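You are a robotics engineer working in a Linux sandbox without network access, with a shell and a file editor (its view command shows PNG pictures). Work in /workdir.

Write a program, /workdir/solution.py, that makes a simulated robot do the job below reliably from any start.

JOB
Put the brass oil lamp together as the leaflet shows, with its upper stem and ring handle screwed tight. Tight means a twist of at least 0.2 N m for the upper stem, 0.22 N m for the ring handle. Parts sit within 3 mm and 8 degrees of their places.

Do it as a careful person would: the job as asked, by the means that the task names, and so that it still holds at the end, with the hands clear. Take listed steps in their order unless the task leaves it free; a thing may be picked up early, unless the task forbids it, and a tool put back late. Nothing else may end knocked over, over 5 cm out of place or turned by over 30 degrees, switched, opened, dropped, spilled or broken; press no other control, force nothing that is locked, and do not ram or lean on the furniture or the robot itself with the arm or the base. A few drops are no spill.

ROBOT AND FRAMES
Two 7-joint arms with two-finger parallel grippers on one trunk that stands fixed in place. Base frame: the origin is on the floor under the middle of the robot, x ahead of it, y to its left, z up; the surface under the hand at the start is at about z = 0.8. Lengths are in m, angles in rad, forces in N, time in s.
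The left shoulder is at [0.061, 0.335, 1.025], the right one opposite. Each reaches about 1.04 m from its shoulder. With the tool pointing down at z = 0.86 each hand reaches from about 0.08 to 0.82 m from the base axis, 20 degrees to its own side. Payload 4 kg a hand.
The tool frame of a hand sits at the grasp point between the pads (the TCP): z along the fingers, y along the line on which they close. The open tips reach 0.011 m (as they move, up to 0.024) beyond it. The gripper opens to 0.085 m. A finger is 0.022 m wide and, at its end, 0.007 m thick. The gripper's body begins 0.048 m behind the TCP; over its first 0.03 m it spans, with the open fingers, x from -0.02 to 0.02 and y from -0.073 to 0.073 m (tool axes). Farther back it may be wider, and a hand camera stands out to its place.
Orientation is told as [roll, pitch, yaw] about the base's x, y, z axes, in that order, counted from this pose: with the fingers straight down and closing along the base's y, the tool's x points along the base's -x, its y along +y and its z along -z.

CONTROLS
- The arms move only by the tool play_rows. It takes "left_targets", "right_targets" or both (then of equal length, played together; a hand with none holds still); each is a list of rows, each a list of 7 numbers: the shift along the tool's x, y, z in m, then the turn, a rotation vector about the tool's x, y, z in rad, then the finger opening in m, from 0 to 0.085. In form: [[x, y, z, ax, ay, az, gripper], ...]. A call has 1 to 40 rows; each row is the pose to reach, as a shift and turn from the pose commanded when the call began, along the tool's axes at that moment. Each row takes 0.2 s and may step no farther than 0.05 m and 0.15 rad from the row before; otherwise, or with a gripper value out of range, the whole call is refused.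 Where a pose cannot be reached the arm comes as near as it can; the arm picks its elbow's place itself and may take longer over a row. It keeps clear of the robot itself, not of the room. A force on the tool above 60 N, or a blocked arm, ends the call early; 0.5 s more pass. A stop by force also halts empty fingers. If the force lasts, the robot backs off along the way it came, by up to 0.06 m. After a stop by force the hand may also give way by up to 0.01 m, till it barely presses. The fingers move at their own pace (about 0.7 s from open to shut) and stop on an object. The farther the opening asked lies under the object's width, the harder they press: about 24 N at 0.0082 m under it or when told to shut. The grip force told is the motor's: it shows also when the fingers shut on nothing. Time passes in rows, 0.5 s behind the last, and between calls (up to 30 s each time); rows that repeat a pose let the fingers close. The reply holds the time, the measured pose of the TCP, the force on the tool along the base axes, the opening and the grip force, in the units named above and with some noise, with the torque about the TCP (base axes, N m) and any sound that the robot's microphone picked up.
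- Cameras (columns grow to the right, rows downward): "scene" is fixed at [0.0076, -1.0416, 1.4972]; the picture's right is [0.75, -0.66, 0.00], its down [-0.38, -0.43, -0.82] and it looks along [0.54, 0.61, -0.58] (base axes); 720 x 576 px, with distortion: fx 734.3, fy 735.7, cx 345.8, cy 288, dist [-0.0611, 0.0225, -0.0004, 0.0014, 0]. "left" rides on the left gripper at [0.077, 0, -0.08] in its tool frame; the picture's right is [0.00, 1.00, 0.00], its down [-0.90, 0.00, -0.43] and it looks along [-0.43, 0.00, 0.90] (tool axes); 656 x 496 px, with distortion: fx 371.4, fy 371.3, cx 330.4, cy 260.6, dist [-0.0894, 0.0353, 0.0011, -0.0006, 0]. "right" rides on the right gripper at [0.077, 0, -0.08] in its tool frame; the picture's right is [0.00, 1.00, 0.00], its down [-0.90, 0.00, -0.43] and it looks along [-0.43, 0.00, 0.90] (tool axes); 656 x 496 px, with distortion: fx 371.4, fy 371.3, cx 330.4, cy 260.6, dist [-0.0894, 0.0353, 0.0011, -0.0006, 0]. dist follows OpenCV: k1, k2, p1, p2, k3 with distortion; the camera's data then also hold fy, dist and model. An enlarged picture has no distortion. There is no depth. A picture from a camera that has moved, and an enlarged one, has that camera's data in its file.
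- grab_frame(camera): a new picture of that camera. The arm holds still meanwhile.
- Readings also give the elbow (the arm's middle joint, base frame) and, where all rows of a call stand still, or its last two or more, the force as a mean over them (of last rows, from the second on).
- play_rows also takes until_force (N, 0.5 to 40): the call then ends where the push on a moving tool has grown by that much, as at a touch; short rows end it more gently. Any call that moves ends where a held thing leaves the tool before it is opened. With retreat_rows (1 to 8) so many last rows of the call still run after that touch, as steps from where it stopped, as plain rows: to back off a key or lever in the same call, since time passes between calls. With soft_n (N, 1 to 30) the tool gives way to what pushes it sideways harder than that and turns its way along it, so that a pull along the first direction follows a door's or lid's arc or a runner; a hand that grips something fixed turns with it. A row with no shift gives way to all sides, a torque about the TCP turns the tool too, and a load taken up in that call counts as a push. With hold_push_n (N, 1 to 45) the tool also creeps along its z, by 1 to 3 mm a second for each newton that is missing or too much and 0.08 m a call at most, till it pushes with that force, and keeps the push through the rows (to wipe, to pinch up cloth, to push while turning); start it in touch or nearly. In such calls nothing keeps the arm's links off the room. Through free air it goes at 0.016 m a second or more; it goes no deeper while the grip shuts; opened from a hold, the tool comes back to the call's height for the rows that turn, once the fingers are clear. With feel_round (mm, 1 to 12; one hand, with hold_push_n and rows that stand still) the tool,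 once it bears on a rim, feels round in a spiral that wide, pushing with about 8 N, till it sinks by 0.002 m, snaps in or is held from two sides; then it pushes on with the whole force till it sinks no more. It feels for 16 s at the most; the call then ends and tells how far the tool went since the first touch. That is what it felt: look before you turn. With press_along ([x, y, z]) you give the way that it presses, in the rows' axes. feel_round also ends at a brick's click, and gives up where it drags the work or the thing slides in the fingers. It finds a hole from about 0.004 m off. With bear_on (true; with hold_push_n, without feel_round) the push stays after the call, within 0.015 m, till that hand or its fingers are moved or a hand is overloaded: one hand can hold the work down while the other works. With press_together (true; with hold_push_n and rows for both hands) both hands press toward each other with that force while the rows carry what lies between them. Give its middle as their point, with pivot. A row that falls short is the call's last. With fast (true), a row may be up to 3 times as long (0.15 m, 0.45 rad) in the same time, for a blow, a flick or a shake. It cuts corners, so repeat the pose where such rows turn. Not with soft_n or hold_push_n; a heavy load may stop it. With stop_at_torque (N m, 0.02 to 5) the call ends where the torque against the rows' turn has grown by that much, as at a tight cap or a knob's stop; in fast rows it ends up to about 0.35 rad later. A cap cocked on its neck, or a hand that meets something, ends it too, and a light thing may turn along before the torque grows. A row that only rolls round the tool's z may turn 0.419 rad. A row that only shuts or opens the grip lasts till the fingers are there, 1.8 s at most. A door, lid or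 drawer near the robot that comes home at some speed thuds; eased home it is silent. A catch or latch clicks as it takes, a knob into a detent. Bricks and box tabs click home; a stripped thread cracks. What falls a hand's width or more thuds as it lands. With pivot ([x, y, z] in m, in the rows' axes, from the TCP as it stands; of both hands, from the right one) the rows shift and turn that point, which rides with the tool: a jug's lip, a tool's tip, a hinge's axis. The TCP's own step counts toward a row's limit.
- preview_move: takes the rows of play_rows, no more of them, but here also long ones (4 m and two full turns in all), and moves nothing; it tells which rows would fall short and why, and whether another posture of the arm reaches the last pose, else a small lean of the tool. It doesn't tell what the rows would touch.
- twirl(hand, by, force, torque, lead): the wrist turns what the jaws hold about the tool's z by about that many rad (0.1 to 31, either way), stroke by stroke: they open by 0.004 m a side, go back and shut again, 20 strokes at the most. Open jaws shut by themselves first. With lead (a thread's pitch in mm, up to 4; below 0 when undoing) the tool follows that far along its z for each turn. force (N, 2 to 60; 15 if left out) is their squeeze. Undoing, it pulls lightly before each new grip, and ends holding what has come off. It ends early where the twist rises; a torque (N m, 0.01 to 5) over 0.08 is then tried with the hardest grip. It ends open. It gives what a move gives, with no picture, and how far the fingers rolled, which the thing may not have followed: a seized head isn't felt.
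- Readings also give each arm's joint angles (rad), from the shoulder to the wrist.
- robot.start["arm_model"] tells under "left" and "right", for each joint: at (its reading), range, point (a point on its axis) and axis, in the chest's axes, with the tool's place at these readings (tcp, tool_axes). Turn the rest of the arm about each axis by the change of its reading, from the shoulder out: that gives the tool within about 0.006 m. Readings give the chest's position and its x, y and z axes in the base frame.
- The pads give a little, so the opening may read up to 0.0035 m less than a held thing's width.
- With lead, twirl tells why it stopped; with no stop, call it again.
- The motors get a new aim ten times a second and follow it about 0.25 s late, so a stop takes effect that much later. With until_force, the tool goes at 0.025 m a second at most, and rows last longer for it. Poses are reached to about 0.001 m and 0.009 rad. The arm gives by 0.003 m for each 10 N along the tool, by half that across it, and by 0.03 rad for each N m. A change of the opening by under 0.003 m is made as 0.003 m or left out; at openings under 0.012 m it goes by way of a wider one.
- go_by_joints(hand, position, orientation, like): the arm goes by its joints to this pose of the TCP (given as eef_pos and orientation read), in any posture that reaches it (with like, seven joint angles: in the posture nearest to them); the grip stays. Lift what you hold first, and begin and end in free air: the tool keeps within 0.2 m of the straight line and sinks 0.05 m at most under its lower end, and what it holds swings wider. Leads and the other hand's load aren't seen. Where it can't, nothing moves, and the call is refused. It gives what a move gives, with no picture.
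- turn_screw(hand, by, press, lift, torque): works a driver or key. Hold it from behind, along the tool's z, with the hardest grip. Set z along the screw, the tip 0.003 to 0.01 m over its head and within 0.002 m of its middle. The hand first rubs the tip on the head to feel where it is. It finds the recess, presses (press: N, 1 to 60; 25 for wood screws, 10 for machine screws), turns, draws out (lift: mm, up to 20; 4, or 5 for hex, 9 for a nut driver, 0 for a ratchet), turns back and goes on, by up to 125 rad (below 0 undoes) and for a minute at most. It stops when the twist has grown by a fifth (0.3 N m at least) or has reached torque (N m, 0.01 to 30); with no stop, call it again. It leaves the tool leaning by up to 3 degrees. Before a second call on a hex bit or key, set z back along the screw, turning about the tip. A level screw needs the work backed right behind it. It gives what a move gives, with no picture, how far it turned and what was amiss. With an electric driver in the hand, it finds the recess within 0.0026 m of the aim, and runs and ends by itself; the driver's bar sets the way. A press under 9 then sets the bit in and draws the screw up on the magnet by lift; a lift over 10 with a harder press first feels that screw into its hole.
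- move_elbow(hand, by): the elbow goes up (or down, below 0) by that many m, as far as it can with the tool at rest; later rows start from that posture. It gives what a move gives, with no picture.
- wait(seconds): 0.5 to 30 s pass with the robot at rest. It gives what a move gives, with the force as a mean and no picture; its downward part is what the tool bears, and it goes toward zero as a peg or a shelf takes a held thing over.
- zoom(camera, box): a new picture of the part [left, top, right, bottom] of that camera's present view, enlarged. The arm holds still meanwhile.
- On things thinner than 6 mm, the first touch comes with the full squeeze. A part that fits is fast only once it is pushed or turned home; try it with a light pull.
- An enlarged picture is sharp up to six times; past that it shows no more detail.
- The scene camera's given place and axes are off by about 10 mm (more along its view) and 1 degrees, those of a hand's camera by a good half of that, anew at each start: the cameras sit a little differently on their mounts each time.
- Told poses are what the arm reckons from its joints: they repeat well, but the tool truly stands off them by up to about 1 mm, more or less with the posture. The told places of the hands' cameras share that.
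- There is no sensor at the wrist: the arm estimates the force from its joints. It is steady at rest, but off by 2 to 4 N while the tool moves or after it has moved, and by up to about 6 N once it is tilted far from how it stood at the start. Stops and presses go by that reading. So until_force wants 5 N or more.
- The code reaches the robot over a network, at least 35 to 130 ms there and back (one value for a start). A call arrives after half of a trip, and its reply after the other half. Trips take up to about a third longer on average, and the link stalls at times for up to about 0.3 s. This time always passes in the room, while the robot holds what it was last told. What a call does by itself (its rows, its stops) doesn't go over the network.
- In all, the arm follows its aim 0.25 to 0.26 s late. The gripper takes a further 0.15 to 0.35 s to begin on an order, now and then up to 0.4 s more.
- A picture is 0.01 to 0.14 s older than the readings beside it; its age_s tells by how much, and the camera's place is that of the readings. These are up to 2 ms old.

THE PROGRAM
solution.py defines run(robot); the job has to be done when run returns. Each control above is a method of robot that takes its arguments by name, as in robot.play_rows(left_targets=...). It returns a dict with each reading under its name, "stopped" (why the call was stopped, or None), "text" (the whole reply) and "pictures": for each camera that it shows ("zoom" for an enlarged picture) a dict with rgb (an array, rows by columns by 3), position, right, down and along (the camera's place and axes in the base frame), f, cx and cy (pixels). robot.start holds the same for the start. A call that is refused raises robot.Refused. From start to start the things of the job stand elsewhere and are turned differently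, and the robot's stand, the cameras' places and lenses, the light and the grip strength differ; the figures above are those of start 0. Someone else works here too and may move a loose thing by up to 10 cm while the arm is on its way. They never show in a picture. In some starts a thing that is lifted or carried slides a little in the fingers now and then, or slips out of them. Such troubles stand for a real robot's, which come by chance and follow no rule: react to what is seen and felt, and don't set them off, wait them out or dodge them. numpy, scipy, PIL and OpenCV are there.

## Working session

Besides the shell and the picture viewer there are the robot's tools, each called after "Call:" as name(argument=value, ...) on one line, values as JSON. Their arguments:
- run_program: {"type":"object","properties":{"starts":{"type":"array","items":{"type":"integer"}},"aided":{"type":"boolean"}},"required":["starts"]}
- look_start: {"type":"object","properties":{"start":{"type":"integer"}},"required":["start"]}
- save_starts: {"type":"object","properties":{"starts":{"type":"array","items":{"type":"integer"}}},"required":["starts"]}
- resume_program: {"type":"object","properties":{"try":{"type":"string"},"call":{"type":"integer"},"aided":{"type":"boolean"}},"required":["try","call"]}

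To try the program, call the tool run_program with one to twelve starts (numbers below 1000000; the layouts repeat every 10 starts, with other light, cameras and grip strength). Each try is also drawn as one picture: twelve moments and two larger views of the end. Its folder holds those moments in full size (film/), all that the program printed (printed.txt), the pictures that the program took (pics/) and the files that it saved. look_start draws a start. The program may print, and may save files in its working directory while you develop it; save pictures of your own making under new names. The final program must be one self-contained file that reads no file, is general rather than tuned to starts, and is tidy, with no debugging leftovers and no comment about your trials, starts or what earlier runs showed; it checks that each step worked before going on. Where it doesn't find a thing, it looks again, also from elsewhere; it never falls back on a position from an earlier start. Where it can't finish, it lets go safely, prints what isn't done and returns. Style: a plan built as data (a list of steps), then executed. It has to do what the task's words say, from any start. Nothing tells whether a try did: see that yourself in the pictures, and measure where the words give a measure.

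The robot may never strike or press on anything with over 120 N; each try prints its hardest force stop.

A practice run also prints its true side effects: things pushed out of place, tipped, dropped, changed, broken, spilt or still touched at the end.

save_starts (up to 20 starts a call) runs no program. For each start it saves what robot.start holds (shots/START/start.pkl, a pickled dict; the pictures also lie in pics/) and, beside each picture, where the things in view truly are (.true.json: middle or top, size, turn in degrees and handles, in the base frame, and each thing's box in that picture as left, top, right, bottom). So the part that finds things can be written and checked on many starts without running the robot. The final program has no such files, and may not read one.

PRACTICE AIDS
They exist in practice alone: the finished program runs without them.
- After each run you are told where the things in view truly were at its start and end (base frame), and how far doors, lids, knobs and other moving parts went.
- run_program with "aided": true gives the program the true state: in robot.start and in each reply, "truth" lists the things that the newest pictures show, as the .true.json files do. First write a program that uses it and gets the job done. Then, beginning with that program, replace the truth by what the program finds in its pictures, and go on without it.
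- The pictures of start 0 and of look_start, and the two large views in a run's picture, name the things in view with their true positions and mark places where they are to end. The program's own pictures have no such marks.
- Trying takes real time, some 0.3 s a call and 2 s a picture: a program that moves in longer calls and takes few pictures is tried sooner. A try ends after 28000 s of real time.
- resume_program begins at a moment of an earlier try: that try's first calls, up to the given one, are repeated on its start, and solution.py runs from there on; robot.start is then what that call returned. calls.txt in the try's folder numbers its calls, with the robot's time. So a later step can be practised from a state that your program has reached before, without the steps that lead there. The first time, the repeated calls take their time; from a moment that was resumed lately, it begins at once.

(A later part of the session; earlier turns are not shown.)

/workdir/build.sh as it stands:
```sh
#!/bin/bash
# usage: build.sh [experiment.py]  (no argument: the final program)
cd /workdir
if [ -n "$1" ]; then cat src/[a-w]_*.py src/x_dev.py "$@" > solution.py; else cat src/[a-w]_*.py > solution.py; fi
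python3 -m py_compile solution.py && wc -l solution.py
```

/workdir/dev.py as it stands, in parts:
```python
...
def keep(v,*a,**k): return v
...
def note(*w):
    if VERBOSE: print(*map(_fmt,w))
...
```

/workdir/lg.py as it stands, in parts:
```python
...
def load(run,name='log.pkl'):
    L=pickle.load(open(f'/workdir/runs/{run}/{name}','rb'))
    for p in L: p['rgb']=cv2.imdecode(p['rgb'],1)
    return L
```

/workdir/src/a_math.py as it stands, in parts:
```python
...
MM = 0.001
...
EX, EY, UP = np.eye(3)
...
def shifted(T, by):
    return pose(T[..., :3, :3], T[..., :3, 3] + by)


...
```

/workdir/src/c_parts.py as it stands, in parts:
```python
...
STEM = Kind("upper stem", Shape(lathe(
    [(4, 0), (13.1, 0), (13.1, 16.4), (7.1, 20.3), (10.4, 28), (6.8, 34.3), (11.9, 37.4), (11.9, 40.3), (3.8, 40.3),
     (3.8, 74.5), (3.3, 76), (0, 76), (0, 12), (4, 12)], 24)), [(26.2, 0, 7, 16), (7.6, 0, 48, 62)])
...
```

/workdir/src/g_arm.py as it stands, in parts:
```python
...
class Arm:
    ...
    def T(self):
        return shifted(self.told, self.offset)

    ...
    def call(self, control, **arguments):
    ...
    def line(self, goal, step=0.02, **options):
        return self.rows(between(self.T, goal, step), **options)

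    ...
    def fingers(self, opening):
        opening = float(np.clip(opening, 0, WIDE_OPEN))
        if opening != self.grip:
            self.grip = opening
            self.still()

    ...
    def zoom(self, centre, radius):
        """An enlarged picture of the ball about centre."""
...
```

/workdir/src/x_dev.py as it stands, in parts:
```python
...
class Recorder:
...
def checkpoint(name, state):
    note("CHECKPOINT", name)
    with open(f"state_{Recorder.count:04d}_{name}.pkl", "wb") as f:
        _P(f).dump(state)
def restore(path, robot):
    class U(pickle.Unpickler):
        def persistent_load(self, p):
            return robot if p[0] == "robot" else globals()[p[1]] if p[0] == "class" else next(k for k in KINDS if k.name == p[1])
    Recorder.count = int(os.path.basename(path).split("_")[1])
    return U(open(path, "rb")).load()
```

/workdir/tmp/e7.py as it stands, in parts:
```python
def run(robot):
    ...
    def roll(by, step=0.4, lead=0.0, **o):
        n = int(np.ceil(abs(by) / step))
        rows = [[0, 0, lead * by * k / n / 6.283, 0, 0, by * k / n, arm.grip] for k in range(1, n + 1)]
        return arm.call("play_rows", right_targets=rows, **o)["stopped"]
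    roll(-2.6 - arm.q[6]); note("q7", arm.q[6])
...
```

```bash
cd /workdir && cut -c1-300 runs/020_start34/log.txt | grep -v q7 | sed 's/play_rows//; s/  */ /g'; python3 -m tmp.v 020_start34 watch 0 999 5 0.4
```

```text
458 t687 r n12 [ 0. 0. 0. 0.18 -0.18 -89.85 44. ] -> [626.6 -91.3 999.3] F [-1. -0.1 0.8] M [ 0.04 -0.29 0.05] gap 43.9/0 
459 t689 r n1 [0. 0. 0. 0. 0. 0. 0.] -> [627.5 -90.7 999.8] F [2.6 2.3 0.8] M [-0.09 -0.21 0.03] gap 25.9/23 
460 t694 r n23 [ -0.03 -0.95 2.1 0. -0.18 179.92 0. ] {'stop_at_torque': 0.25} -> [625.8 -88.3 998.9] F [-0.7 3.7 1.6] M [ 0.24 -0.67 -0.04] gap 25.6/23 
# 460 cpu1 rolled 2.93 None
461 t695 wait r {'seconds': 0.5} -> [625.8 -88.3 998.9] F [-0.7 3.9 1.7] M [ 0.22 -0.68 -0.05] gap 25.6/22 
462 t697 r n1 [ 0. 0. 0. 0. 0. 0. 40.] -> [625.8 -88.3 998.8] F [-1.4 -0.8 0.7] M [ 0.18 -0.38 -0.05] gap 40.0/0 
463 zoom l {'box': [263, 124, 393, 222]}
464 t702 r n23 [ 2.97 0.66 1.07 -0.81 -0.36 -179.92 40. ] -> [626.8 -94.2 996.8] F [0. 0.1 0.2] M [ 0.1 -0.24 0.03] gap 40.0/0 
465 t703 r n1 [0. 0. 0. 0. 0. 0. 0.] -> [628.8 -92.9 996.5] F [3.8 3.1 0. ] M [ 0.06 -0.61 0. ] gap 25.6/23 
466 t708 r n23 [ 2.52 -0.97 -0.22 0.81 0.63 179.92 0. ] {'stop_at_torque': 0.25} -> [624.5 -87.9 996.1] F [0.7 7.7 0.2] M [ 0.07 -0.46 0.02] gap 25.6/23 
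# 466 cpu1 rolled 2.91 None
467 t709 wait r {'seconds': 0.5} -> [624.7 -87.7 996.1] F [-0.4 6.7 -0.1] M [ 0.15 -0.43 0. ] gap 25.6/23 
468 t711 r n1 [ 0. 0. 0. 0. 0. 0. 40.] -> [624.7 -86.4 995.8] F [ 0.1 0.4 -0.3] M [ 0.01 -0.16 0.02] gap 39.6/0 
469 zoom l {'box': [263, 124, 393, 222]}
470 t716 r n23 [ 5.14 0.66 -0.98 -1.26 -0.63 -179.92 40. ] -> [626.3 -97.9 997.2] F [ 0.6 1.1 -0.4] M [-0.01 -0.05 -0.02] gap 39.6/0 
471 t718 r n1 [0. 0. 0. 0. 0. 0. 0.] -> [628.9 -96.1 998. ] F [5.1 4.6 0. ] M [-0.04 -0.49 -0.14] gap 25.9/23 
472 t725 r n23 [ 5.36 0.52 2.27 0.45 -0.09 179.92 0. ] {'stop_at_torque': 0.25} -> [623.7 -86.4 997.3] F [1.9 7.5 2.9] M [ 0.33 -0.34 0.11] gap 25.6/23 
# 472 cpu1 rolled 2.93 None
473 t726 wait r {'seconds': 0.5} -> [623.7 -86.7 997.4] F [2.2 8. 3.1] M [ 0.25 -0.28 0.05] gap 25.6/22 
474 t728 r n1 [ 0. 0. 0. 0. 0. 0. 40.] -> [624.2 -85.4 997. ] F [0.5 0.1 0.3] M [ 0.12 -0.19 0.02] gap 40.0/0 
475 zoom l {'box': [263, 124, 393, 222]}
476 t733 r n23 [ 6.27 0.75 1.28 -0.18 -0.36 -179.92 40. ] -> [626.5 -99.7 993.9] F [-0.8 -0.4 0.4] M [ 0.15 -0.29 -0.05] gap 39.6/0 
477 t734 r n1 [0. 0. 0. 0. 0. 0. 0.] -> [630. -97.2 994.9] F [5.4 4. 0.2] M [-0.04 -0.45 -0.15] gap 25.2/24 
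478 t742 r n23 [ 6.85 0.13 0.15 0.63 0.36 179.92 0. ] {'stop_at_torque': 0.25} -> [622.8 -85.6 994.5] F [3.5 7.2 1.1] M [ 0.49 -0.04 0.12] gap 25.2/22 
# 478 cpu1 rolled 2.93 None
479 t743 wait r {'seconds': 0.5} -> [622.7 -85.8 994.6] F [2.8 7.1 0.1] M [ 0.41 -0.12 0.13] gap 25.2/22 
480 t745 r n1 [ 0. 0. 0. 0. 0. 0. 40.] -> [623.3 -84.1 993.7] F [ 0.5 -0.6 -0.4] M [ 0.22 -0.22 0.07] gap 39.6/0 
481 zoom l {'box': [263, 124, 393, 222]}
482 t750 r n23 [ 7.83 0.69 -1.11 -1.26 -0.18 -179.92 40. ] -> [ 626.1 -100.1 994.9] F [ 0.2 -0.8 1.4] M [ 0.08 -0.05 -0.15] gap 39.6/0 
483 t752 r n1 [0. 0. 0. 0. 0. 0. 0.] -> [629.8 -98.4 995.9] F [6. 3.9 1.2] M [-0.22 -0.36 -0.19] gap 25.6/23 
484 t758 r n23 [ 7.82 0.88 2.09 1.26 -0.09 179.92 0. ] {'stop_at_torque': 0.25} -> [619.7 -91.9 994.7] F [-1.7 0. 0.1] M [ 0.11 -0.11 0.12] gap 25.6/23 stopped in row 15 (right hand): the torque grew by the amount asked; the commanded pose is now the measured one
# 484 cpu2 rolled 1.73 stopped in row 15 (right hand): the torque grew by the amount asked; the commanded pose is now the measured one
485 t759 wait r {'seconds': 0.5} -> [619.7 -92. 994.7] F [-2.8 0.4 0.1] M [ 0.1 -0.09 0.13] gap 25.6/23 
486 t760 r n1 [ 0. 0. 0. 0. 0. 0. 40.] -> [619.6 -92. 994.7] F [-0.8 1.4 -0.2] M [-0.02 -0.14 0.11] gap 39.6/0 
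487 zoom l {'box': [263, 124, 393, 222]}
# 487 cpu2 CHECKPOINT snug
488 t762 r n1 [0. 0. 0. 0. 0. 0. 0.] -> [619.6 -91.9 993.9] F [-2.3 2.6 -0.3] M [-0.06 -0.16 0.14] gap 25.6/22 
489 t763 r n1 [7.05 1.12 0.06 0.02 1.09 1.72 0. ] -> [624.1 -91.8 995.4] F [-8.5 0.2 1. ] M [-0.04 -0.15 0.13] gap 25.6/23 
490 t763 r n1 [ 2.69 -0. 1.67 -0.16 0.63 1.72 0. ] -> [626.4 -90.9 995.9] F [-9.4 0.2 4.8] M [-0.01 -0.1 0. ] gap 25.6/23 
 TEXT heard: thud
491 t764 r n1 [ 0.22 0.36 2.2 -0.29 -0.28 1.72 0. ] -> [626.4 -90.3 995.8] F [-8.4 0.9 7. ] M [-0.11 0.12 -0.05] gap 25.6/23 
492 t765 r n1 [ 0.14 0.93 2.1 0.23 -0. 1.72 0. ] -> [626.4 -91.1 995.6] F [-9.5 0.5 9.6] M [ 0.23 0.08 -0.03] gap 25.6/23 
493 t766 r n1 [ 0.27 0.15 1.9 -0.29 -0.4 1.72 0. ] -> [626.4 -90.7 995.1] F [-11.9 -0.2 10.3] M [ 0.33 -0.13 0.01] gap 25.6/23 
494 t767 wait r {'seconds': 0.5} -> [626.7 -90.5 994.7] F [-11.7 -0.4 10.7] M [ 0.34 -0.18 -0.03] gap 25.6/23 
495 t768 r n1 [ 0. 0. 0. 0. 0. 0. 40.] -> [624. -91. 994.1] F [-0.8 1.2 0.5] M [ 0.02 -0.28 -0.02] gap 39.6/0 
496 zoom l {'box': [223, 95, 432, 252]}
497 t770 r n1 [0. 0. 0. 0. 0. 0. 0.] -> [623.9 -90.5 994.2] F [-0.1 3. -0.5] M [-0.04 -0.16 -0.03] gap 25.6/23 
498 t770 r n1 [2.7 1.02 0.49 0. 0.11 1.72 0. ] -> [628.6 -90.5 994.6] F [-12.3 -0.2 12.2] M [ 0.24 -0.16 -0.07] gap 25.6/23 
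499 t771 r n1 [-1.95 0.54 0.9 0.11 -0. 1.72 0. ] -> [626. -90.2 993.4] F [-10.9 1.3 12.3] M [ 0.32 0.06 -0.02] gap 25.6/24 
500 t772 r n1 [ 0.65 1.03 -0.3 -0.11 0. 1.72 0. ] -> [626.4 -90.4 993.5] F [-10.6 2.9 11.6] M [0.17 0.13 0.04] gap 25.6/23 
501 t773 r n1 [ 0.28 0.81 -0.2 -0.11 0. 1.72 0. ] -> [627. -90.9 993.3] F [-8.7 4.1 11. ] M [0.22 0.27 0.06] gap 25.6/23 
502 t773 r n1 [-0.3 0.3 -0.4 -0.11 0.12 1.72 0. ] -> [627.1 -90.6 993.2] F [-10. 4.6 9.4] M [ 0.16 -0.06 0. ] gap 25.6/24 
503 t774 wait r {'seconds': 0.5} -> [627.1 -90.8 993.1] F [-10.7 4.3 8.6] M [ 0.15 -0.15 0. ] gap 25.6/23 
504 t776 r n1 [ 0. 0. 0. 0. 0. 0. 40.] -> [625.6 -90. 992.7] F [-0.9 -0.8 -1.3] M [ 0.23 -0.3 -0.01] gap 39.6/0 
505 zoom l {'box': [223, 95, 432, 252]}
506 t778 r n1 [0. 0. 0. 0. 0. 0. 0.] -> [625.6 -90. 992.8] F [-1.1 -0.9 -1.1] M [ 0.24 -0.31 0. ] gap 25.6/23 
507 t778 r n1 [ 1.14 1.16 -0.91 0.12 0.28 3.44 0. ] -> [627.8 -91. 993.6] F [-10.2 4.3 9.3] M [ 0.27 -0.01 -0.02] gap 25.6/23 
508 t779 r n1 [-1.07 0.3 -0.11 -0.18 -0.4 3.44 0. ] -> [627.3 -90.8 993.3] F [-7.8 5.4 7.9] M [ 0.25 -0.07 0.02] gap 25.6/23 
509 t780 r n1 [-0.53 0.49 -0.4 -0.12 -0.11 3.44 0. ] -> [627.2 -90.9 993.2] F [-8.4 5.2 6.5] M [ 0.39 -0.22 0.09] gap 25.6/23 
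510 t781 r n1 [-0.43 0.4 -0.5 -0.11 0.18 3.44 0. ] -> [627.2 -91. 993.2] F [-7. 6.9 7.4] M [0.29 0.02 0.01] gap 25.6/22 
511 t781 r n1 [-0.43 0.33 -0.5 0. 0.11 3.44 0. ] -> [626.5 -90.6 992.9] F [-6. 7.6 4.8] M [ 0.2 -0.22 -0.03] gap 25.6/23 
512 t782 wait r {'seconds': 0.5} -> [626.4 -90.6 992.9] F [-6.2 7.6 4.9] M [ 0.21 -0.23 -0.03] gap 25.6/23 
513 t784 r n1 [ 0. 0. 0. 0. 0. 0. 40.] -> [626.5 -90.6 992.5] F [-1.8 -0.4 -0.2] M [ 0.13 -0.37 -0.04] gap 39.6/0 
514 zoom l {'box': [223, 95, 431, 252]}
515 t785 r n1 [0. 0. 0. 0. 0. 0. 0.] -> [626.6 -90.2 992.6] F [0.3 0.9 0.3] M [ 0.12 -0.19 -0.02] gap 25.6/23 
516 t790 r n20 [ 0.42 0.91 -1.1 0.15 0.08 34.38 0. ] {'stop_at_torque': 0.35} -> [628.1 -92.4 993. ] F [-3.5 8.8 4.1] M [ 0.3 -0.17 -0.12] gap 25.6/23 
517 t792 r n1 [ 0. 0. 0. 0. 0. 0. 40.] -> [627.2 -89.8 992.5] F [0.1 0.9 1.7] M [ 0.07 -0.21 -0.07] gap 39.6/0 
518 zoom l {'box': [224, 94, 432, 252]}
```

View /workdir/tmp/o.png

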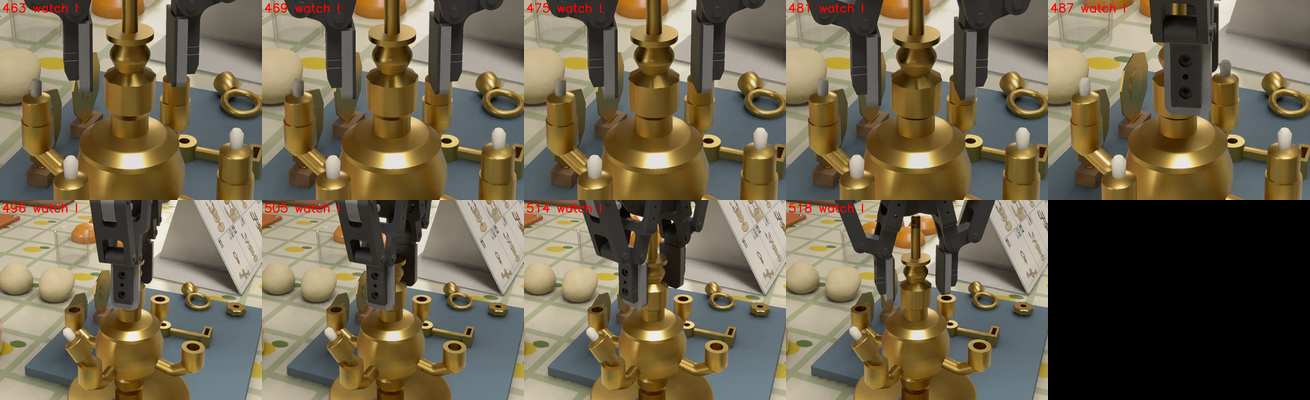

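```bash
cd /workdir
cat > tmp/e8.py <<'E'
def run(robot):
    robot = Recorder(robot)
    bench, arms = restore("/workdir/runs/018_start34/state_0457_around.pkl", robot)
    stem = next(t for t in bench.things if t.kind is STEM)
    arm = arms["right"]
    axis = arm.T[:3, 3].copy()
    def roll(by, step=0.14, lead=0.0, **o):
        n = int(np.ceil(abs(by) / step))
        rows = [[0, 0, lead * by * k / n / 6.283, 0, 0, by * k / n, arm.grip] for k in range(1, n + 1)]
        return arm.call("play_rows", right_targets=rows, **o)["stopped"]
    roll(arm.q[6] - 1.57)
    for k in range(9):
        arm.fingers(0)
        q, p = arm.q[6], arm.T[:3, 3]
        s = roll(3.14, 0.2, 0.002 if k < 5 else 0, stop_at_torque=0.25)
        arm.call("wait", seconds=0.5)
        arm.fingers(0.04)
        note("rolled", q - arm.q[6], s, "axis", (p + arm.T[:3, 3]) / 2 / MM)
        keep(arm.other.zoom(stem.middle - 0.035 * UP, 0.06), "watch")
        if s: break
        axis = (p + arm.T[:3, 3]) / 2
        roll(-3.14, 0.4)
        arm.line(shifted(arm.T, (axis - arm.T[:3, 3]) * (1, 1, 0)))
    checkpoint("snug", (bench, arms))
    for step in (0.03, 0.06):
        arm.fingers(0)
        for _ in range(5):
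            roll(step); note("q7", arm.q[6] * 57.3)
        arm.call("wait", seconds=0.5)
        arm.fingers(0.04)
        keep(arm.other.zoom(stem.middle - 0.035 * UP, 0.08), "watch")
    arm.fingers(0)
    roll(0.6, 0.03, stop_at_torque=0.35)
    arm.fingers(0.04)
    keep(arm.other.zoom(stem.middle - 0.035 * UP, 0.08), "watch")
E
./build.sh tmp/e8.py
```

```text
2035 solution.py
```

Call:
resume_program(try="018_start34", call=457)

```text
start 34: the program ran to its end; ended at 814 s after 84 calls; force stops 0; side effects: none; picture: runs/021_start34/film.png
truly, at the start (base frame, m): lamp foot middle [0.699, -0.064, 0.886], turned -92.0 degrees; baluster middle [0.544, 0.227, 0.833], turned -55.0 degrees; drip pan middle [0.725, 0.24, 0.822], turned -90.0 degrees; brass bead middle [0.554, 0.136, 0.823], turned -3.0 degrees; oil font middle [0.71, 0.11, 0.834], turned -45.0 degrees; wick holder middle [0.57, 0.27, 0.822], turned -90.0 degrees; wick holder middle [0.564, 0.31, 0.818], turned -158.0 degrees; wick holder middle [0.62, 0.27, 0.822], turned -90.0 degrees; wick holder middle [0.62, 0.22, 0.822], turned -90.0 degrees; font lid middle [0.585, -0.205, 0.824], turned -90.0 degrees; shade bar middle [0.659, -0.288, 0.822], turned -178.0 degrees; fluted collar middle [0.578, -0.378, 0.82], turned -52.0 degrees; lamp shade middle [0.75, -0.22, 0.85], turned 0.0 degrees; lamp shade middle [0.75, -0.295, 0.85], turned 0.0 degrees; upper stem middle [0.785, -0.186, 0.826], turned -169.0 degrees; ring handle middle [0.639, -0.388, 0.822], turned -136.0 degrees
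truly, at the end (base frame, m): lamp foot middle [0.628, -0.09, 0.886], turned -90.0 degrees; baluster middle [0.628, -0.089, 0.847], turned 159.0 degrees; drip pan middle [0.628, -0.09, 0.874], turned 173.0 degrees; brass bead middle [0.627, -0.09, 0.891], turned 6.0 degrees; oil font middle [0.628, -0.09, 0.92], turned -10.0 degrees; wick holder middle [0.685, -0.1, 0.946], turned -84.0 degrees; wick holder middle [0.571, -0.081, 0.946], turned -42.0 degrees; wick holder middle [0.637, -0.034, 0.946], turned -132.0 degrees; wick holder middle [0.617, -0.148, 0.946], turned -121.0 degrees; font lid middle [0.628, -0.09, 0.95], turned -85.0 degrees; shade bar middle [0.659, -0.288, 0.822], turned -178.0 degrees; fluted collar middle [0.578, -0.378, 0.82], turned -52.0 degrees; lamp shade middle [0.75, -0.22, 0.85], turned 0.0 degrees; lamp shade middle [0.75, -0.295, 0.85], turned 0.0 degrees; upper stem middle [0.628, -0.09, 0.998], turned 167.0 degrees; ring handle middle [0.639, -0.388, 0.822], turned -136.0 degrees
```

```bash
cd /workdir && cut -c1-220 runs/021_start34/log.txt | grep -v -E 'q7|zoom' | sed 's/play_rows//; s/  */ /g'; python3 -m tmp.v 021_start34 watch 0 999 5 0.4
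```

```text
458 t687 r n12 [ 0. 0. -0. 0. 0. -89.85 44. ] -> [626.3 -91.6 999.6] F [-0.3 0.1 0.1] M [ 0.04 -0.21 -0.01] gap 43.9/0 
459 t688 r n1 [0. 0. 0. 0. 0. 0. 0.] -> [627.3 -90.6 999.9] F [3.5 0.8 0. ] M [ 0.18 -0.09 -0.01] gap 25.9/23 
460 t693 r n16 [ 0. 0. 1. 0. 0. 179.92 0. ] {'stop_at_torque': 0.25} -> [626.2 -88.7 999. ] F [-0.6 2.8 2. ] M [ 0.13 -0.05 -0.02] gap 25.6/23 
461 t694 wait r {'seconds': 0.5} -> [626.2 -88.8 999. ] F [-0.4 2.9 1.8] M [ 0.14 -0.03 -0.03] gap 25.6/23 
462 t695 r n1 [ 0. 0. 0. 0. 0. 0. 40.] -> [626.3 -91.2 998.8] F [-0.3 0.4 0.2] M [-0.01 -0.18 -0.14] gap 40.0/0 
# 462 cpu1 rolled 2.93 None axis [627.27 -90.57 999.31]
464 t699 r n8 [ 0. 0. -0. 0. 0. -179.92 40. ] -> [626.1 -91.2 998. ] F [-1.1 0. 1.9] M [ 0.01 -0.08 0.07] gap 39.6/0 
465 t700 r n1 [-0.09 0.76 0. 0. 0. 0. 40. ] -> [627. -90.7 998.2] F [-0.1 0.4 1.8] M [-0.09 0.01 0.08] gap 39.6/0 
466 t701 r n1 [0. 0. 0. 0. 0. 0. 0.] -> [627.2 -90.6 998.2] F [0.6 1.1 1.6] M [-0.11 -0.04 0.09] gap 25.6/23 
467 t704 r n16 [ 0. 0. 1. 0. 0. 179.92 0. ] {'stop_at_torque': 0.25} -> [626.2 -88.8 997.2] F [-1. 3. 0.3] M [ 0.14 -0.17 0.12] gap 25.6/22 
468 t706 wait r {'seconds': 0.5} -> [626.2 -88.8 997.2] F [-1. 3.3 0.3] M [ 0.12 -0.16 0.12] gap 25.6/22 
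469 t707 r n1 [ 0. 0. 0. 0. 0. 0. 40.] -> [626.9 -91. 997.3] F [-1.1 -0.2 -0.4] M [ 0.2 -0.32 0.09] gap 39.6/0 
# 469 cpu1 rolled 2.95 None axis [627.52 -90.47 997.71]
471 t710 r n8 [ 0. 0. -0. 0. 0. -179.92 40. ] -> [627.1 -90.8 997.4] F [-1.2 -0.2 0.7] M [ 0.21 -0.4 -0.04] gap 39.6/0 
472 t711 r n1 [ 0.03 -0.04 -0. 0. 0. 0. 40. ] -> [627.1 -90.7 997.4] F [-1.1 -0.1 0.7] M [ 0.19 -0.39 -0.04] gap 39.6/0 
473 t713 r n1 [0. 0. 0. 0. 0. 0. 0.] -> [627.4 -90.5 997.6] F [1.4 1.2 0.1] M [ 0.13 -0.28 -0.03] gap 25.6/23 
474 t717 r n16 [ 0. 0. 1. 0. 0. 179.92 0. ] {'stop_at_torque': 0.25} -> [626.4 -88.8 996.9] F [-1.2 3.6 0.1] M [ 0.23 -0.25 0.11] gap 25.6/22 
475 t718 wait r {'seconds': 0.5} -> [626.3 -88.8 996.9] F [-1.1 3.9 0. ] M [ 0.2 -0.24 0.11] gap 25.6/23 
476 t719 r n1 [ 0. 0. 0. 0. 0. 0. 40.] -> [627. -91. 996.9] F [-0.5 0.6 0.2] M [ 0.13 -0.25 0.04] gap 39.6/0 
# 476 cpu1 rolled 2.95 None axis [627.67 -90.42 997.21]
478 t723 r n8 [ 0. 0. -0. 0. 0. -179.92 40. ] -> [627.2 -91.6 996.4] F [-1.1 -0.6 0.7] M [ 0.17 -0.31 0. ] gap 39.6/0 
479 t724 r n1 [ 0.74 0.43 0. 0. 0. 0. 40. ] -> [627. -90. 996.2] F [-0.8 -0.2 0.6] M [ 0.13 -0.38 -0.01] gap 39.6/0 
480 t725 r n1 [0. 0. 0. 0. 0. 0. 0.] -> [627.3 -90.3 996.2] F [ 0.3 -0.3 0.1] M [ 0.23 -0.31 0.02] gap 25.6/22 
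481 t729 r n16 [ 0. 0. 1. 0. 0. 179.92 0. ] {'stop_at_torque': 0.25} -> [626.4 -89.2 995.5] F [-2.8 1.8 1.2] M [ 0.06 -0.34 0.04] gap 25.6/23 
482 t730 wait r {'seconds': 0.5} -> [626.4 -89.2 995.5] F [-2.7 1.8 1.1] M [ 0.08 -0.33 0.01] gap 25.6/23 
483 t731 r n1 [ 0. 0. 0. 0. 0. 0. 40.] -> [627.2 -90. 995.2] F [-0.4 0.2 -0.2] M [ 0.09 -0.27 -0.04] gap 39.6/0 
# 483 cpu1 rolled 2.96 None axis [627.72 -89.82 995.66]
485 t735 r n8 [ 0. 0. -0. 0. 0. -179.92 40. ] -> [627.3 -90.2 994.7] F [-2.6 -1.2 -1.2] M [ 0.45 -0.48 0.06] gap 39.6/0 
486 t736 r n1 [ 0.07 -0.02 -0. 0. 0. 0. 40. ] -> [627.3 -90.1 994.9] F [-2.5 -1.1 -1.1] M [ 0.44 -0.47 0.07] gap 39.6/0 
487 t737 r n1 [0. 0. 0. 0. 0. 0. 0.] -> [627.2 -90.1 995.1] F [-2.5 -1.3 -1. ] M [ 0.46 -0.45 0.08] gap 25.6/23 
488 t740 r n16 [ 0. 0. 1. 0. 0. 179.92 0. ] {'stop_at_torque': 0.25} -> [626.5 -89.2 994.5] F [-1.9 1.2 0. ] M [ 0.17 -0.19 0.04] gap 25.6/23 
489 t742 wait r {'seconds': 0.5} -> [626.5 -89.2 994.5] F [-2. 1.2 0.1] M [ 0.19 -0.2 0.04] gap 25.6/23 
490 t743 r n1 [ 0. 0. 0. 0. 0. 0. 40.] -> [627.5 -89.8 994.2] F [ 0.6 0.3 -0.2] M [ 0.03 -0.03 0.04] gap 39.6/0 
# 490 cpu1 rolled 2.96 None axis [627.82 -89.62 994.61]
492 t746 r n8 [ 0. 0. -0. 0. 0. -179.92 40. ] -> [627.5 -90.3 994.4] F [ 0.1 0. -1.7] M [ 0. -0.04 0.01] gap 39.6/0 
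493 t747 r n1 [ 0.38 0.04 0. 0. 0. 0. 40. ] -> [626.6 -89.9 994.2] F [-1.6 0.4 -0.9] M [-0.03 -0.3 0.04] gap 39.6/0 
494 t748 r n1 [0. 0. 0. 0. 0. 0. 0.] -> [627. -89.6 994.2] F [-2.8 0.4 -1.3] M [-0.01 -0.51 0.03] gap 25.6/23 
495 t753 r n16 [ 0. 0. 0. 0. 0. 179.92 0. ] {'stop_at_torque': 0.25} -> [626.9 -89.7 993.3] F [-1.2 -0.5 -2.8] M [ 0.2 -0.46 0. ] gap 25.6/23 
496 t754 wait r {'seconds': 0.5} -> [626.9 -89.7 993.3] F [-1.6 -0.6 -3.5] M [ 0.2 -0.44 0.03] gap 25.6/22 
497 t756 r n1 [ 0. 0. 0. 0. 0. 0. 40.] -> [626.9 -89.7 994.3] F [-1. 0.6 0.8] M [ 0.09 -0.36 0.01] gap 39.6/0 
# 497 cpu1 rolled 2.97 None axis [627.42 -89.32 994.21]
499 t759 r n8 [ 0. 0. -0. 0. 0. -179.92 40. ] -> [626.9 -90.1 994. ] F [-0.4 0.9 1.1] M [-0.1 -0.23 0.09] gap 39.6/0 
500 t760 r n1 [ 0.37 0.27 0. 0. 0. 0. 40. ] -> [626.8 -89.9 994. ] F [-0.5 0.8 1.2] M [-0.08 -0.25 0.09] gap 39.6/0 
501 t761 r n1 [0. 0. 0. 0. 0. 0. 0.] -> [627.1 -89.7 994.2] F [0.3 0.8 1.3] M [ 0.05 -0.39 0.07] gap 25.6/23 
502 t766 r n16 [ 0. 0. 0. 0. 0. 179.92 0. ] {'stop_at_torque': 0.25} -> [626.7 -89.6 993.5] F [-2.3 -0.5 -1.4] M [ 0.22 -0.53 -0.06] gap 25.6/23 
503 t767 wait r {'seconds': 0.5} -> [626.8 -89.6 993.5] F [-2.6 -0.5 -2.2] M [ 0.22 -0.52 -0.06] gap 25.6/23 
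504 t769 r n1 [ 0. 0. 0. 0. 0. 0. 40.] -> [626.7 -89.6 994.4] F [0.6 0.6 0.3] M [ 0.08 -0.09 0.03] gap 39.6/0 
# 504 cpu1 rolled 2.97 None axis [627.37 -89.32 994.26]
506 t772 r n8 [ 0. 0. -0. 0. 0. -179.92 40. ] -> [626.9 -89.6 994.5] F [-0.2 -1. 1.2] M [ 0.27 -0.13 -0.03] gap 39.6/0 
507 t773 r n1 [-0.04 -0.03 -0. 0. 0. 0. 40. ] -> [626.9 -89.2 994.6] F [-0.1 -1. 1.2] M [ 0.27 -0.11 -0.03] gap 39.6/0 
508 t775 r n1 [0. 0. 0. 0. 0. 0. 0.] -> [627. -89.2 994.7] F [ 0.5 -0.6 1.6] M [ 0.27 -0.1 -0.04] gap 25.6/23 
509 t780 r n16 [ 0. 0. 0. 0. 0. 179.92 0. ] {'stop_at_torque': 0.25} -> [626.9 -89.9 993.8] F [-0.2 -0.1 0.3] M [ 0.08 -0.09 0.12] gap 25.6/23 
510 t781 wait r {'seconds': 0.5} -> [626.9 -89.9 993.8] F [-0.3 -0.1 0.4] M [ 0.1 -0.11 0.03] gap 25.6/23 
511 t782 r n1 [ 0. 0. 0. 0. 0. 0. 40.] -> [626.9 -89.9 993.8] F [-0.2 0.2 0.3] M [ 0.1 -0.1 -0.02] gap 40.0/0 
# 511 cpu2 rolled 2.97 None axis [627.42 -89.22 994.21]
513 t786 r n8 [ 0. 0. -0. 0. 0. -179.92 40. ] -> [627.1 -89.8 994.4] F [-0.6 -0.7 0.5] M [ 0.13 -0.22 -0.1 ] gap 39.6/0 
514 t787 r n1 [ 0.29 -0. 0. 0. 0. 0. 40. ] -> [626.9 -89.6 994.6] F [-0.5 -0.6 0.1] M [ 0.12 -0.22 -0.1 ] gap 39.6/0 
515 t788 r n1 [0. 0. 0. 0. 0. 0. 0.] -> [627. -89.5 994.8] F [ 0.2 -0.4 0.6] M [ 0.16 -0.17 -0.12] gap 25.6/22 
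516 t789 r n16 [ 0. 0. 0. 0. 0. 179.92 0. ] {'stop_at_torque': 0.25} -> [626.9 -89.3 994.7] F [-0.1 0.5 1. ] M [ 0.09 -0.15 -0.16] gap 25.9/23 stopped in row 2 (right hand): the torque g
517 t790 wait r {'seconds': 0.5} -> [626.9 -89.3 994.7] F [-0.5 0.2 1.2] M [ 0.08 -0.18 -0.05] gap 25.9/24 
518 t791 r n1 [ 0. 0. 0. 0. 0. 0. 40.] -> [626.9 -89.3 994.7] F [-0.1 0.3 0.6] M [ 0.07 -0.14 -0.01] gap 40.0/0 
# 518 cpu2 rolled 0.19 stopped in row 2 (right hand): the torque grew by the amount asked; the commanded pose is now the measured one axis [627.42 -89.07 994.71]
# 519 cpu2 CHECKPOINT snug
520 t792 r n1 [0. 0. 0. 0. 0. 0. 0.] -> [626.9 -89.3 994.8] F [-0.3 0.3 0.6] M [ 0.05 -0.19 0.01] gap 25.9/22 
521 t793 r n1 [0. 0. 0. 0. 0. 1.72 0. ] -> [626.8 -89.3 994.9] F [ 1.2 -0.2 0.6] M [0.18 0.03 0.18] gap 25.6/23 
522 t794 r n1 [0. 0. 0. 0. 0. 1.72 0. ] -> [626.9 -89.4 994.8] F [2.2 0.3 1.1] M [0.06 0.22 0.18] gap 25.6/23 
523 t794 r n1 [0. 0. 0. 0. 0. 1.72 0. ] -> [626.8 -89.3 994.8] F [-0.1 -0.4 -0.6] M [ 0.16 -0.15 0.21] gap 25.6/23 
524 t795 r n1 [0. 0. 0. 0. 0. 1.72 0. ] -> [626.8 -89.2 994.8] F [-0.6 -0.1 0. ] M [ 0.18 -0.26 0.19] gap 25.6/22 
525 t796 r n1 [0. 0. 0. 0. 0. 1.72 0. ] -> [626.8 -89.1 994.8] F [ 1.1 -0.9 0.7] M [ 0.33 -0.05 0.22] gap 25.6/23 
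526 t797 wait r {'seconds': 0.5} -> [626.8 -89.1 994.8] F [ 0.8 -0.6 0.6] M [ 0.33 -0.13 0.11] gap 25.6/23 
527 t798 r n1 [ 0. 0. 0. 0. 0. 0. 40.] -> [627.2 -89.7 994.8] F [0. 0.1 0.5] M [ 0.12 -0.12 0. ] gap 40.3/0 
529 t800 r n1 [0. 0. 0. 0. 0. 0. 0.] -> [627. -89.7 995. ] F [-0.9 -1.7 0.9] M [ 0.35 -0.03 0.02] gap 25.6/23 
530 t800 r n1 [0. 0. 0. 0. 0. 3.44 0. ] -> [626.9 -89.6 995. ] F [ 1. -0.5 -0.6] M [ 0.2 -0.02 0.32] gap 25.9/23 
531 t801 r n1 [0. 0. 0. 0. 0. 3.44 0. ] -> [627. -89.7 995. ] F [1.3 0.6 0. ] M [0.01 0. 0.24] gap 26.5/23 
532 t802 r n1 [0. 0. 0. 0. 0. 3.44 0. ] -> [627. -89.8 995. ] F [0. 0.2 0.8] M [ 0.09 -0.15 0.2 ] gap 26.5/23 
533 t803 r n1 [0. 0. 0. 0. 0. 3.44 0. ] -> [626.9 -89.6 995. ] F [-0.3 0.3 -0.4] M [ 0.1 -0.15 0.19] gap 26.8/23 
534 t803 r n1 [0. 0. 0. 0. 0. 3.44 0. ] -> [626.8 -89.5 995. ] F [ 0.7 -0.6 0.9] M [ 0.26 -0.02 0.24] gap 26.8/22 
535 t804 wait r {'seconds': 0.5} -> [626.8 -89.5 995. ] F [ 0.6 -0.5 0.8] M [ 0.3 -0.06 0.14] gap 26.8/23 
536 t806 r n1 [ 0. 0. 0. 0. 0. 0. 40.] -> [626.9 -89.5 995. ] F [-0.1 -0.3 0.8] M [ 0.23 -0.08 0.01] gap 40.3/0 
538 t807 r n1 [0. 0. 0. 0. 0. 0. 0.] -> [626.9 -89.5 995. ] F [-0.1 -0.4 0.8] M [ 0.23 -0.08 0.01] gap 26.8/23 
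539 t813 r n20 [ 0. 0. 0. 0. 0. 34.38 0. ] {'stop_at_torque': 0.35} -> [626.9 -89.4 995. ] F [0. 0.1 0.5] M [ 0.11 -0.25 0.15] gap 25.9/23 
540 t814 r n1 [ 0. 0. 0. 0. 0. 0. 40.] -> [626.9 -89.4 995. ] F [-0.3 0.4 0.4] M [ 0.07 -0.27 -0.08] gap 40.3/0 
```

View /workdir/tmp/o.png

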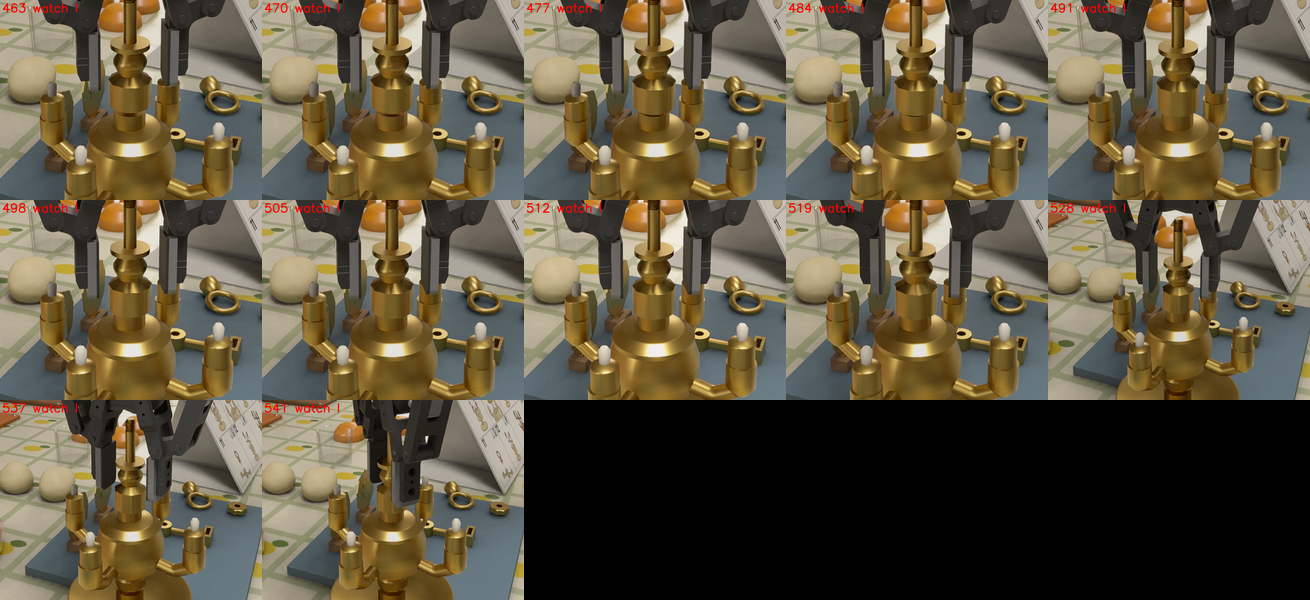

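```bash
cd /workdir
grep -h -E '^# .* (pick|sight|plan|gripped)' runs/015_start3[457]/log.txt runs/016_start34/log.txt | cut -c1-200 | sed 's/  */ /g' | grep -E 'pick' ; python3 - <<'E'
import pickle
s=pickle.load(open('/workdir/shots/0/start.pkl','rb'))
print(s['arm_model']['right']['range'])
E
grep -h -E 'TEXT|stopped|left the' runs/015_start3[457]/log.txt | cut -c1-50,150-330 | sort | uniq -c | sort -rn | head -12; grep -h -A3 -B3 'left the tool' runs/015*/log.txt | cut -c1-300
```

```text
# 152 cpu38 pick lamp foot right [0.94 0.75 0.86 0.74] [-0.46 -1.48 -1.19] [-0.02 0.09 -0.18]
# 170 cpu42 pick baluster left [0.81 0.79 0.86 0.77] [-0.43 -0.76 -1.34] [0.13 0.04 0.19]
# 202 cpu45 pick drip pan left [0.87 0.88 0.87 0.62] [-1.36 0.2 0.36] [ 0. -0.01 0.07]
# 230 cpu53 pick brass bead left [0.76 0.86 0.8 0.77] [-0.23 0.88 -0.84] [ 0.48 -0.17 -0.08]
# 257 cpu56 pick oil font left [0.66 0.55 0.56 0.68] [-0.32 1.21 -0.67] [ 0.03 -0. -0.02]
# 285 cpu66 pick wick holder left [0.79 0.6 0.65 0.76] [ 0.42 -0.38 -0.04] [-0.27 0.11 -0.52]
# 311 cpu71 pick wick holder left [0.74 0.58 0.59 0.73] [-0.65 0.93 0.43] [0.19 0.22 0.19]
# 337 cpu75 pick wick holder left [0.73 0.64 0.66 0.86] [-0.07 0.1 -0.05] [0.13 0.25 0.1 ]
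# 363 cpu79 pick wick holder left [0.74 0.63 0.62 0.71] [ 0.22 -0.1 -0.18] [-0.3 0.28 0.04]
# 391 cpu81 pick font lid right [0.91 0.85 0.83 0.88] [-0.4 -2.31 -0.74] [-0.21 -0.03 0.02]
# 172 cpu42 pick lamp foot left [0.88 0.76 0.63 0.79] [ 0.21 -1.22 0.96] [-0.05 -0.03 0.08]
# 189 cpu45 pick baluster left [0.86 0.86 0.82 0.88] [-0.33 0.97 0.95] [-0.04 -0.05 -0.05]
# 219 cpu48 pick drip pan left [0.84 0.84 0.86 0.89] [-0.3 -0.48 0.17] [-0.03 -0.03 0.2 ]
# 246 cpu55 pick brass bead left [0.85 0.86 0.8 0.89] [-0.29 -0.69 0.9 ] [ 0.16 -0.22 -0.2 ]
# 274 cpu58 pick oil font left [0.63 0.57 0.61 0.68] [0.15 0.25 0.07] [-0.03 -0.01 -0.02]
# 302 cpu65 pick wick holder left [0.73 0.65 0.69 0.69] [ 0.19 -0.82 -0.36] [-0.19 0.08 0.29]
# 328 cpu67 pick wick holder left [0.72 0.68 0.69 0.62] [ 0.33 -0.17 -0.05] [-0.17 -0.06 0.32]
# 354 cpu70 pick wick holder left [0.67 0.71 0.69 0.72] [ 0.23 -0.48 -0.44] [-0.14 0.31 -0.04]
# 380 cpu72 pick wick holder left [0.69 0.71 0.67 0.66] [ 0.4 -0.02 -0.43] [-0.14 0.57 0.35]
# 409 cpu74 pick font lid right [0.87 0.77 0.87 0.81] [ 0.04 -0.61 -0.19] [-0.07 -0.08 -0.07]
# 162 cpu45 pick lamp foot right [0.93 0.85 0.72 0.94] [-0.33 -0.39 -0.28] [-0.02 -0.02 0.21]
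# 180 cpu49 pick baluster left [0.85 0.87 0.89 0.89] [ 0.76 -0.15 -0.14] [ 0. -0.03 0.35]
# 210 cpu52 pick drip pan left [0.9 0.83 0.8 0.75] [ 0.78 -1.19 -0.67] [-0. -0.15 0.03]
# 419 cpu11 pick upper stem right [0.7 0.67 0.8 0.69] [-0.76 0.58 -0.79] [0.14 0.28 0.29]
[[-3.05433, 3.05433], [-2.19911, 2.19911], [-3.05433, 3.05433], [0.03491, 2.53073], [-3.05433, 3.05433], [-2.04204, 2.04204], [-3.05433, 3.05433]]
      1 409 t602 play_rows r n11 [-1.29  0.   10.13 -0.24 8] gap 19.3/23 stopped in row 11 (right hand): TOUCH
      1 303 t463 play_rows l n10 [-3.13 -0.02  8.86 -0.32 4] gap 16.0/23 stopped in row 10 (left hand): TOUCH
      1 248 t377 play_rows l n10 [-5.77  0.09  7.94  0.13 8] gap 27.5/23 stopped in row 10 (left hand): TOUCH
      1 237 t385 play_rows l n12 [-8.05 -1.25  7.51  0.02 gap 24.8/27 stopped in row 7 (left hand): TOUCH
      1 221 t335 play_rows l n10 [-6.67  0.35  7.38 -0.27 6] gap 23.2/23 stopped in row 10 (left hand): TOUCH
      1 215 t361 go_by_joints l {'position': [0.712, 0.142: the held thing left the tool; the commanded pose is now the measured one
      1 200 t336 play_rows l n11 [-8.61 -0.34  5.85  0.05 9] gap 30.8/35 stopped in row 11 (left hand): TOUCH
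      1 180 t284 play_rows l n9 [-4.05 -0.21  7.95  0.17  ap 8.0/27 stopped in row 6 (left hand): TOUCH
      1 170 t270 play_rows r n9 [-4.    0.09  8.02 -0.41 -ap 8.0/35 stopped in row 9 (right hand): TOUCH
      1 160 t222 play_rows r n9 [-4.41  0.56  7.33 -0.12 -] gap 7.9/22 stopped in row 7 (right hand): TOUCH
      1     TEXT stopped (left hand): the held thing left 
      1     TEXT heard: thud, thud
213 t356 play_rows l n1 [0. 0. 0. 0. 0. 0. 0.]  -> [715.9 339.1 844. ] F [-1.6  0.7  1.2] M [-0.07  0.04 -0.14] gap 23.2/34 
# 213 cpu52 gripped 23.20 24.20 [-0.22 -0.14 -0.32]
214 t358 play_rows l n5 [ 26.82  -0.11 -22.49   0.     0.     0.     0.  ]  -> [715.8 338.8 879.3] F [-1.5  0.   0.1] M [-0.14  0.05 -0.23] gap 23.2/35 
215 t361 go_by_joints l {'position': [0.712, 0.142, 1.1]} -> [753.4 221.6 986.1] F [-2.  -0.6  2.5] M [0.26 0.1  0.14] gap 0.0/25 stopped (left hand): the held thing left the tool; the commanded pose is now the measured one
    TEXT stopped (left hand): the held thing left the tool; the commanded pose is now the measured one
```

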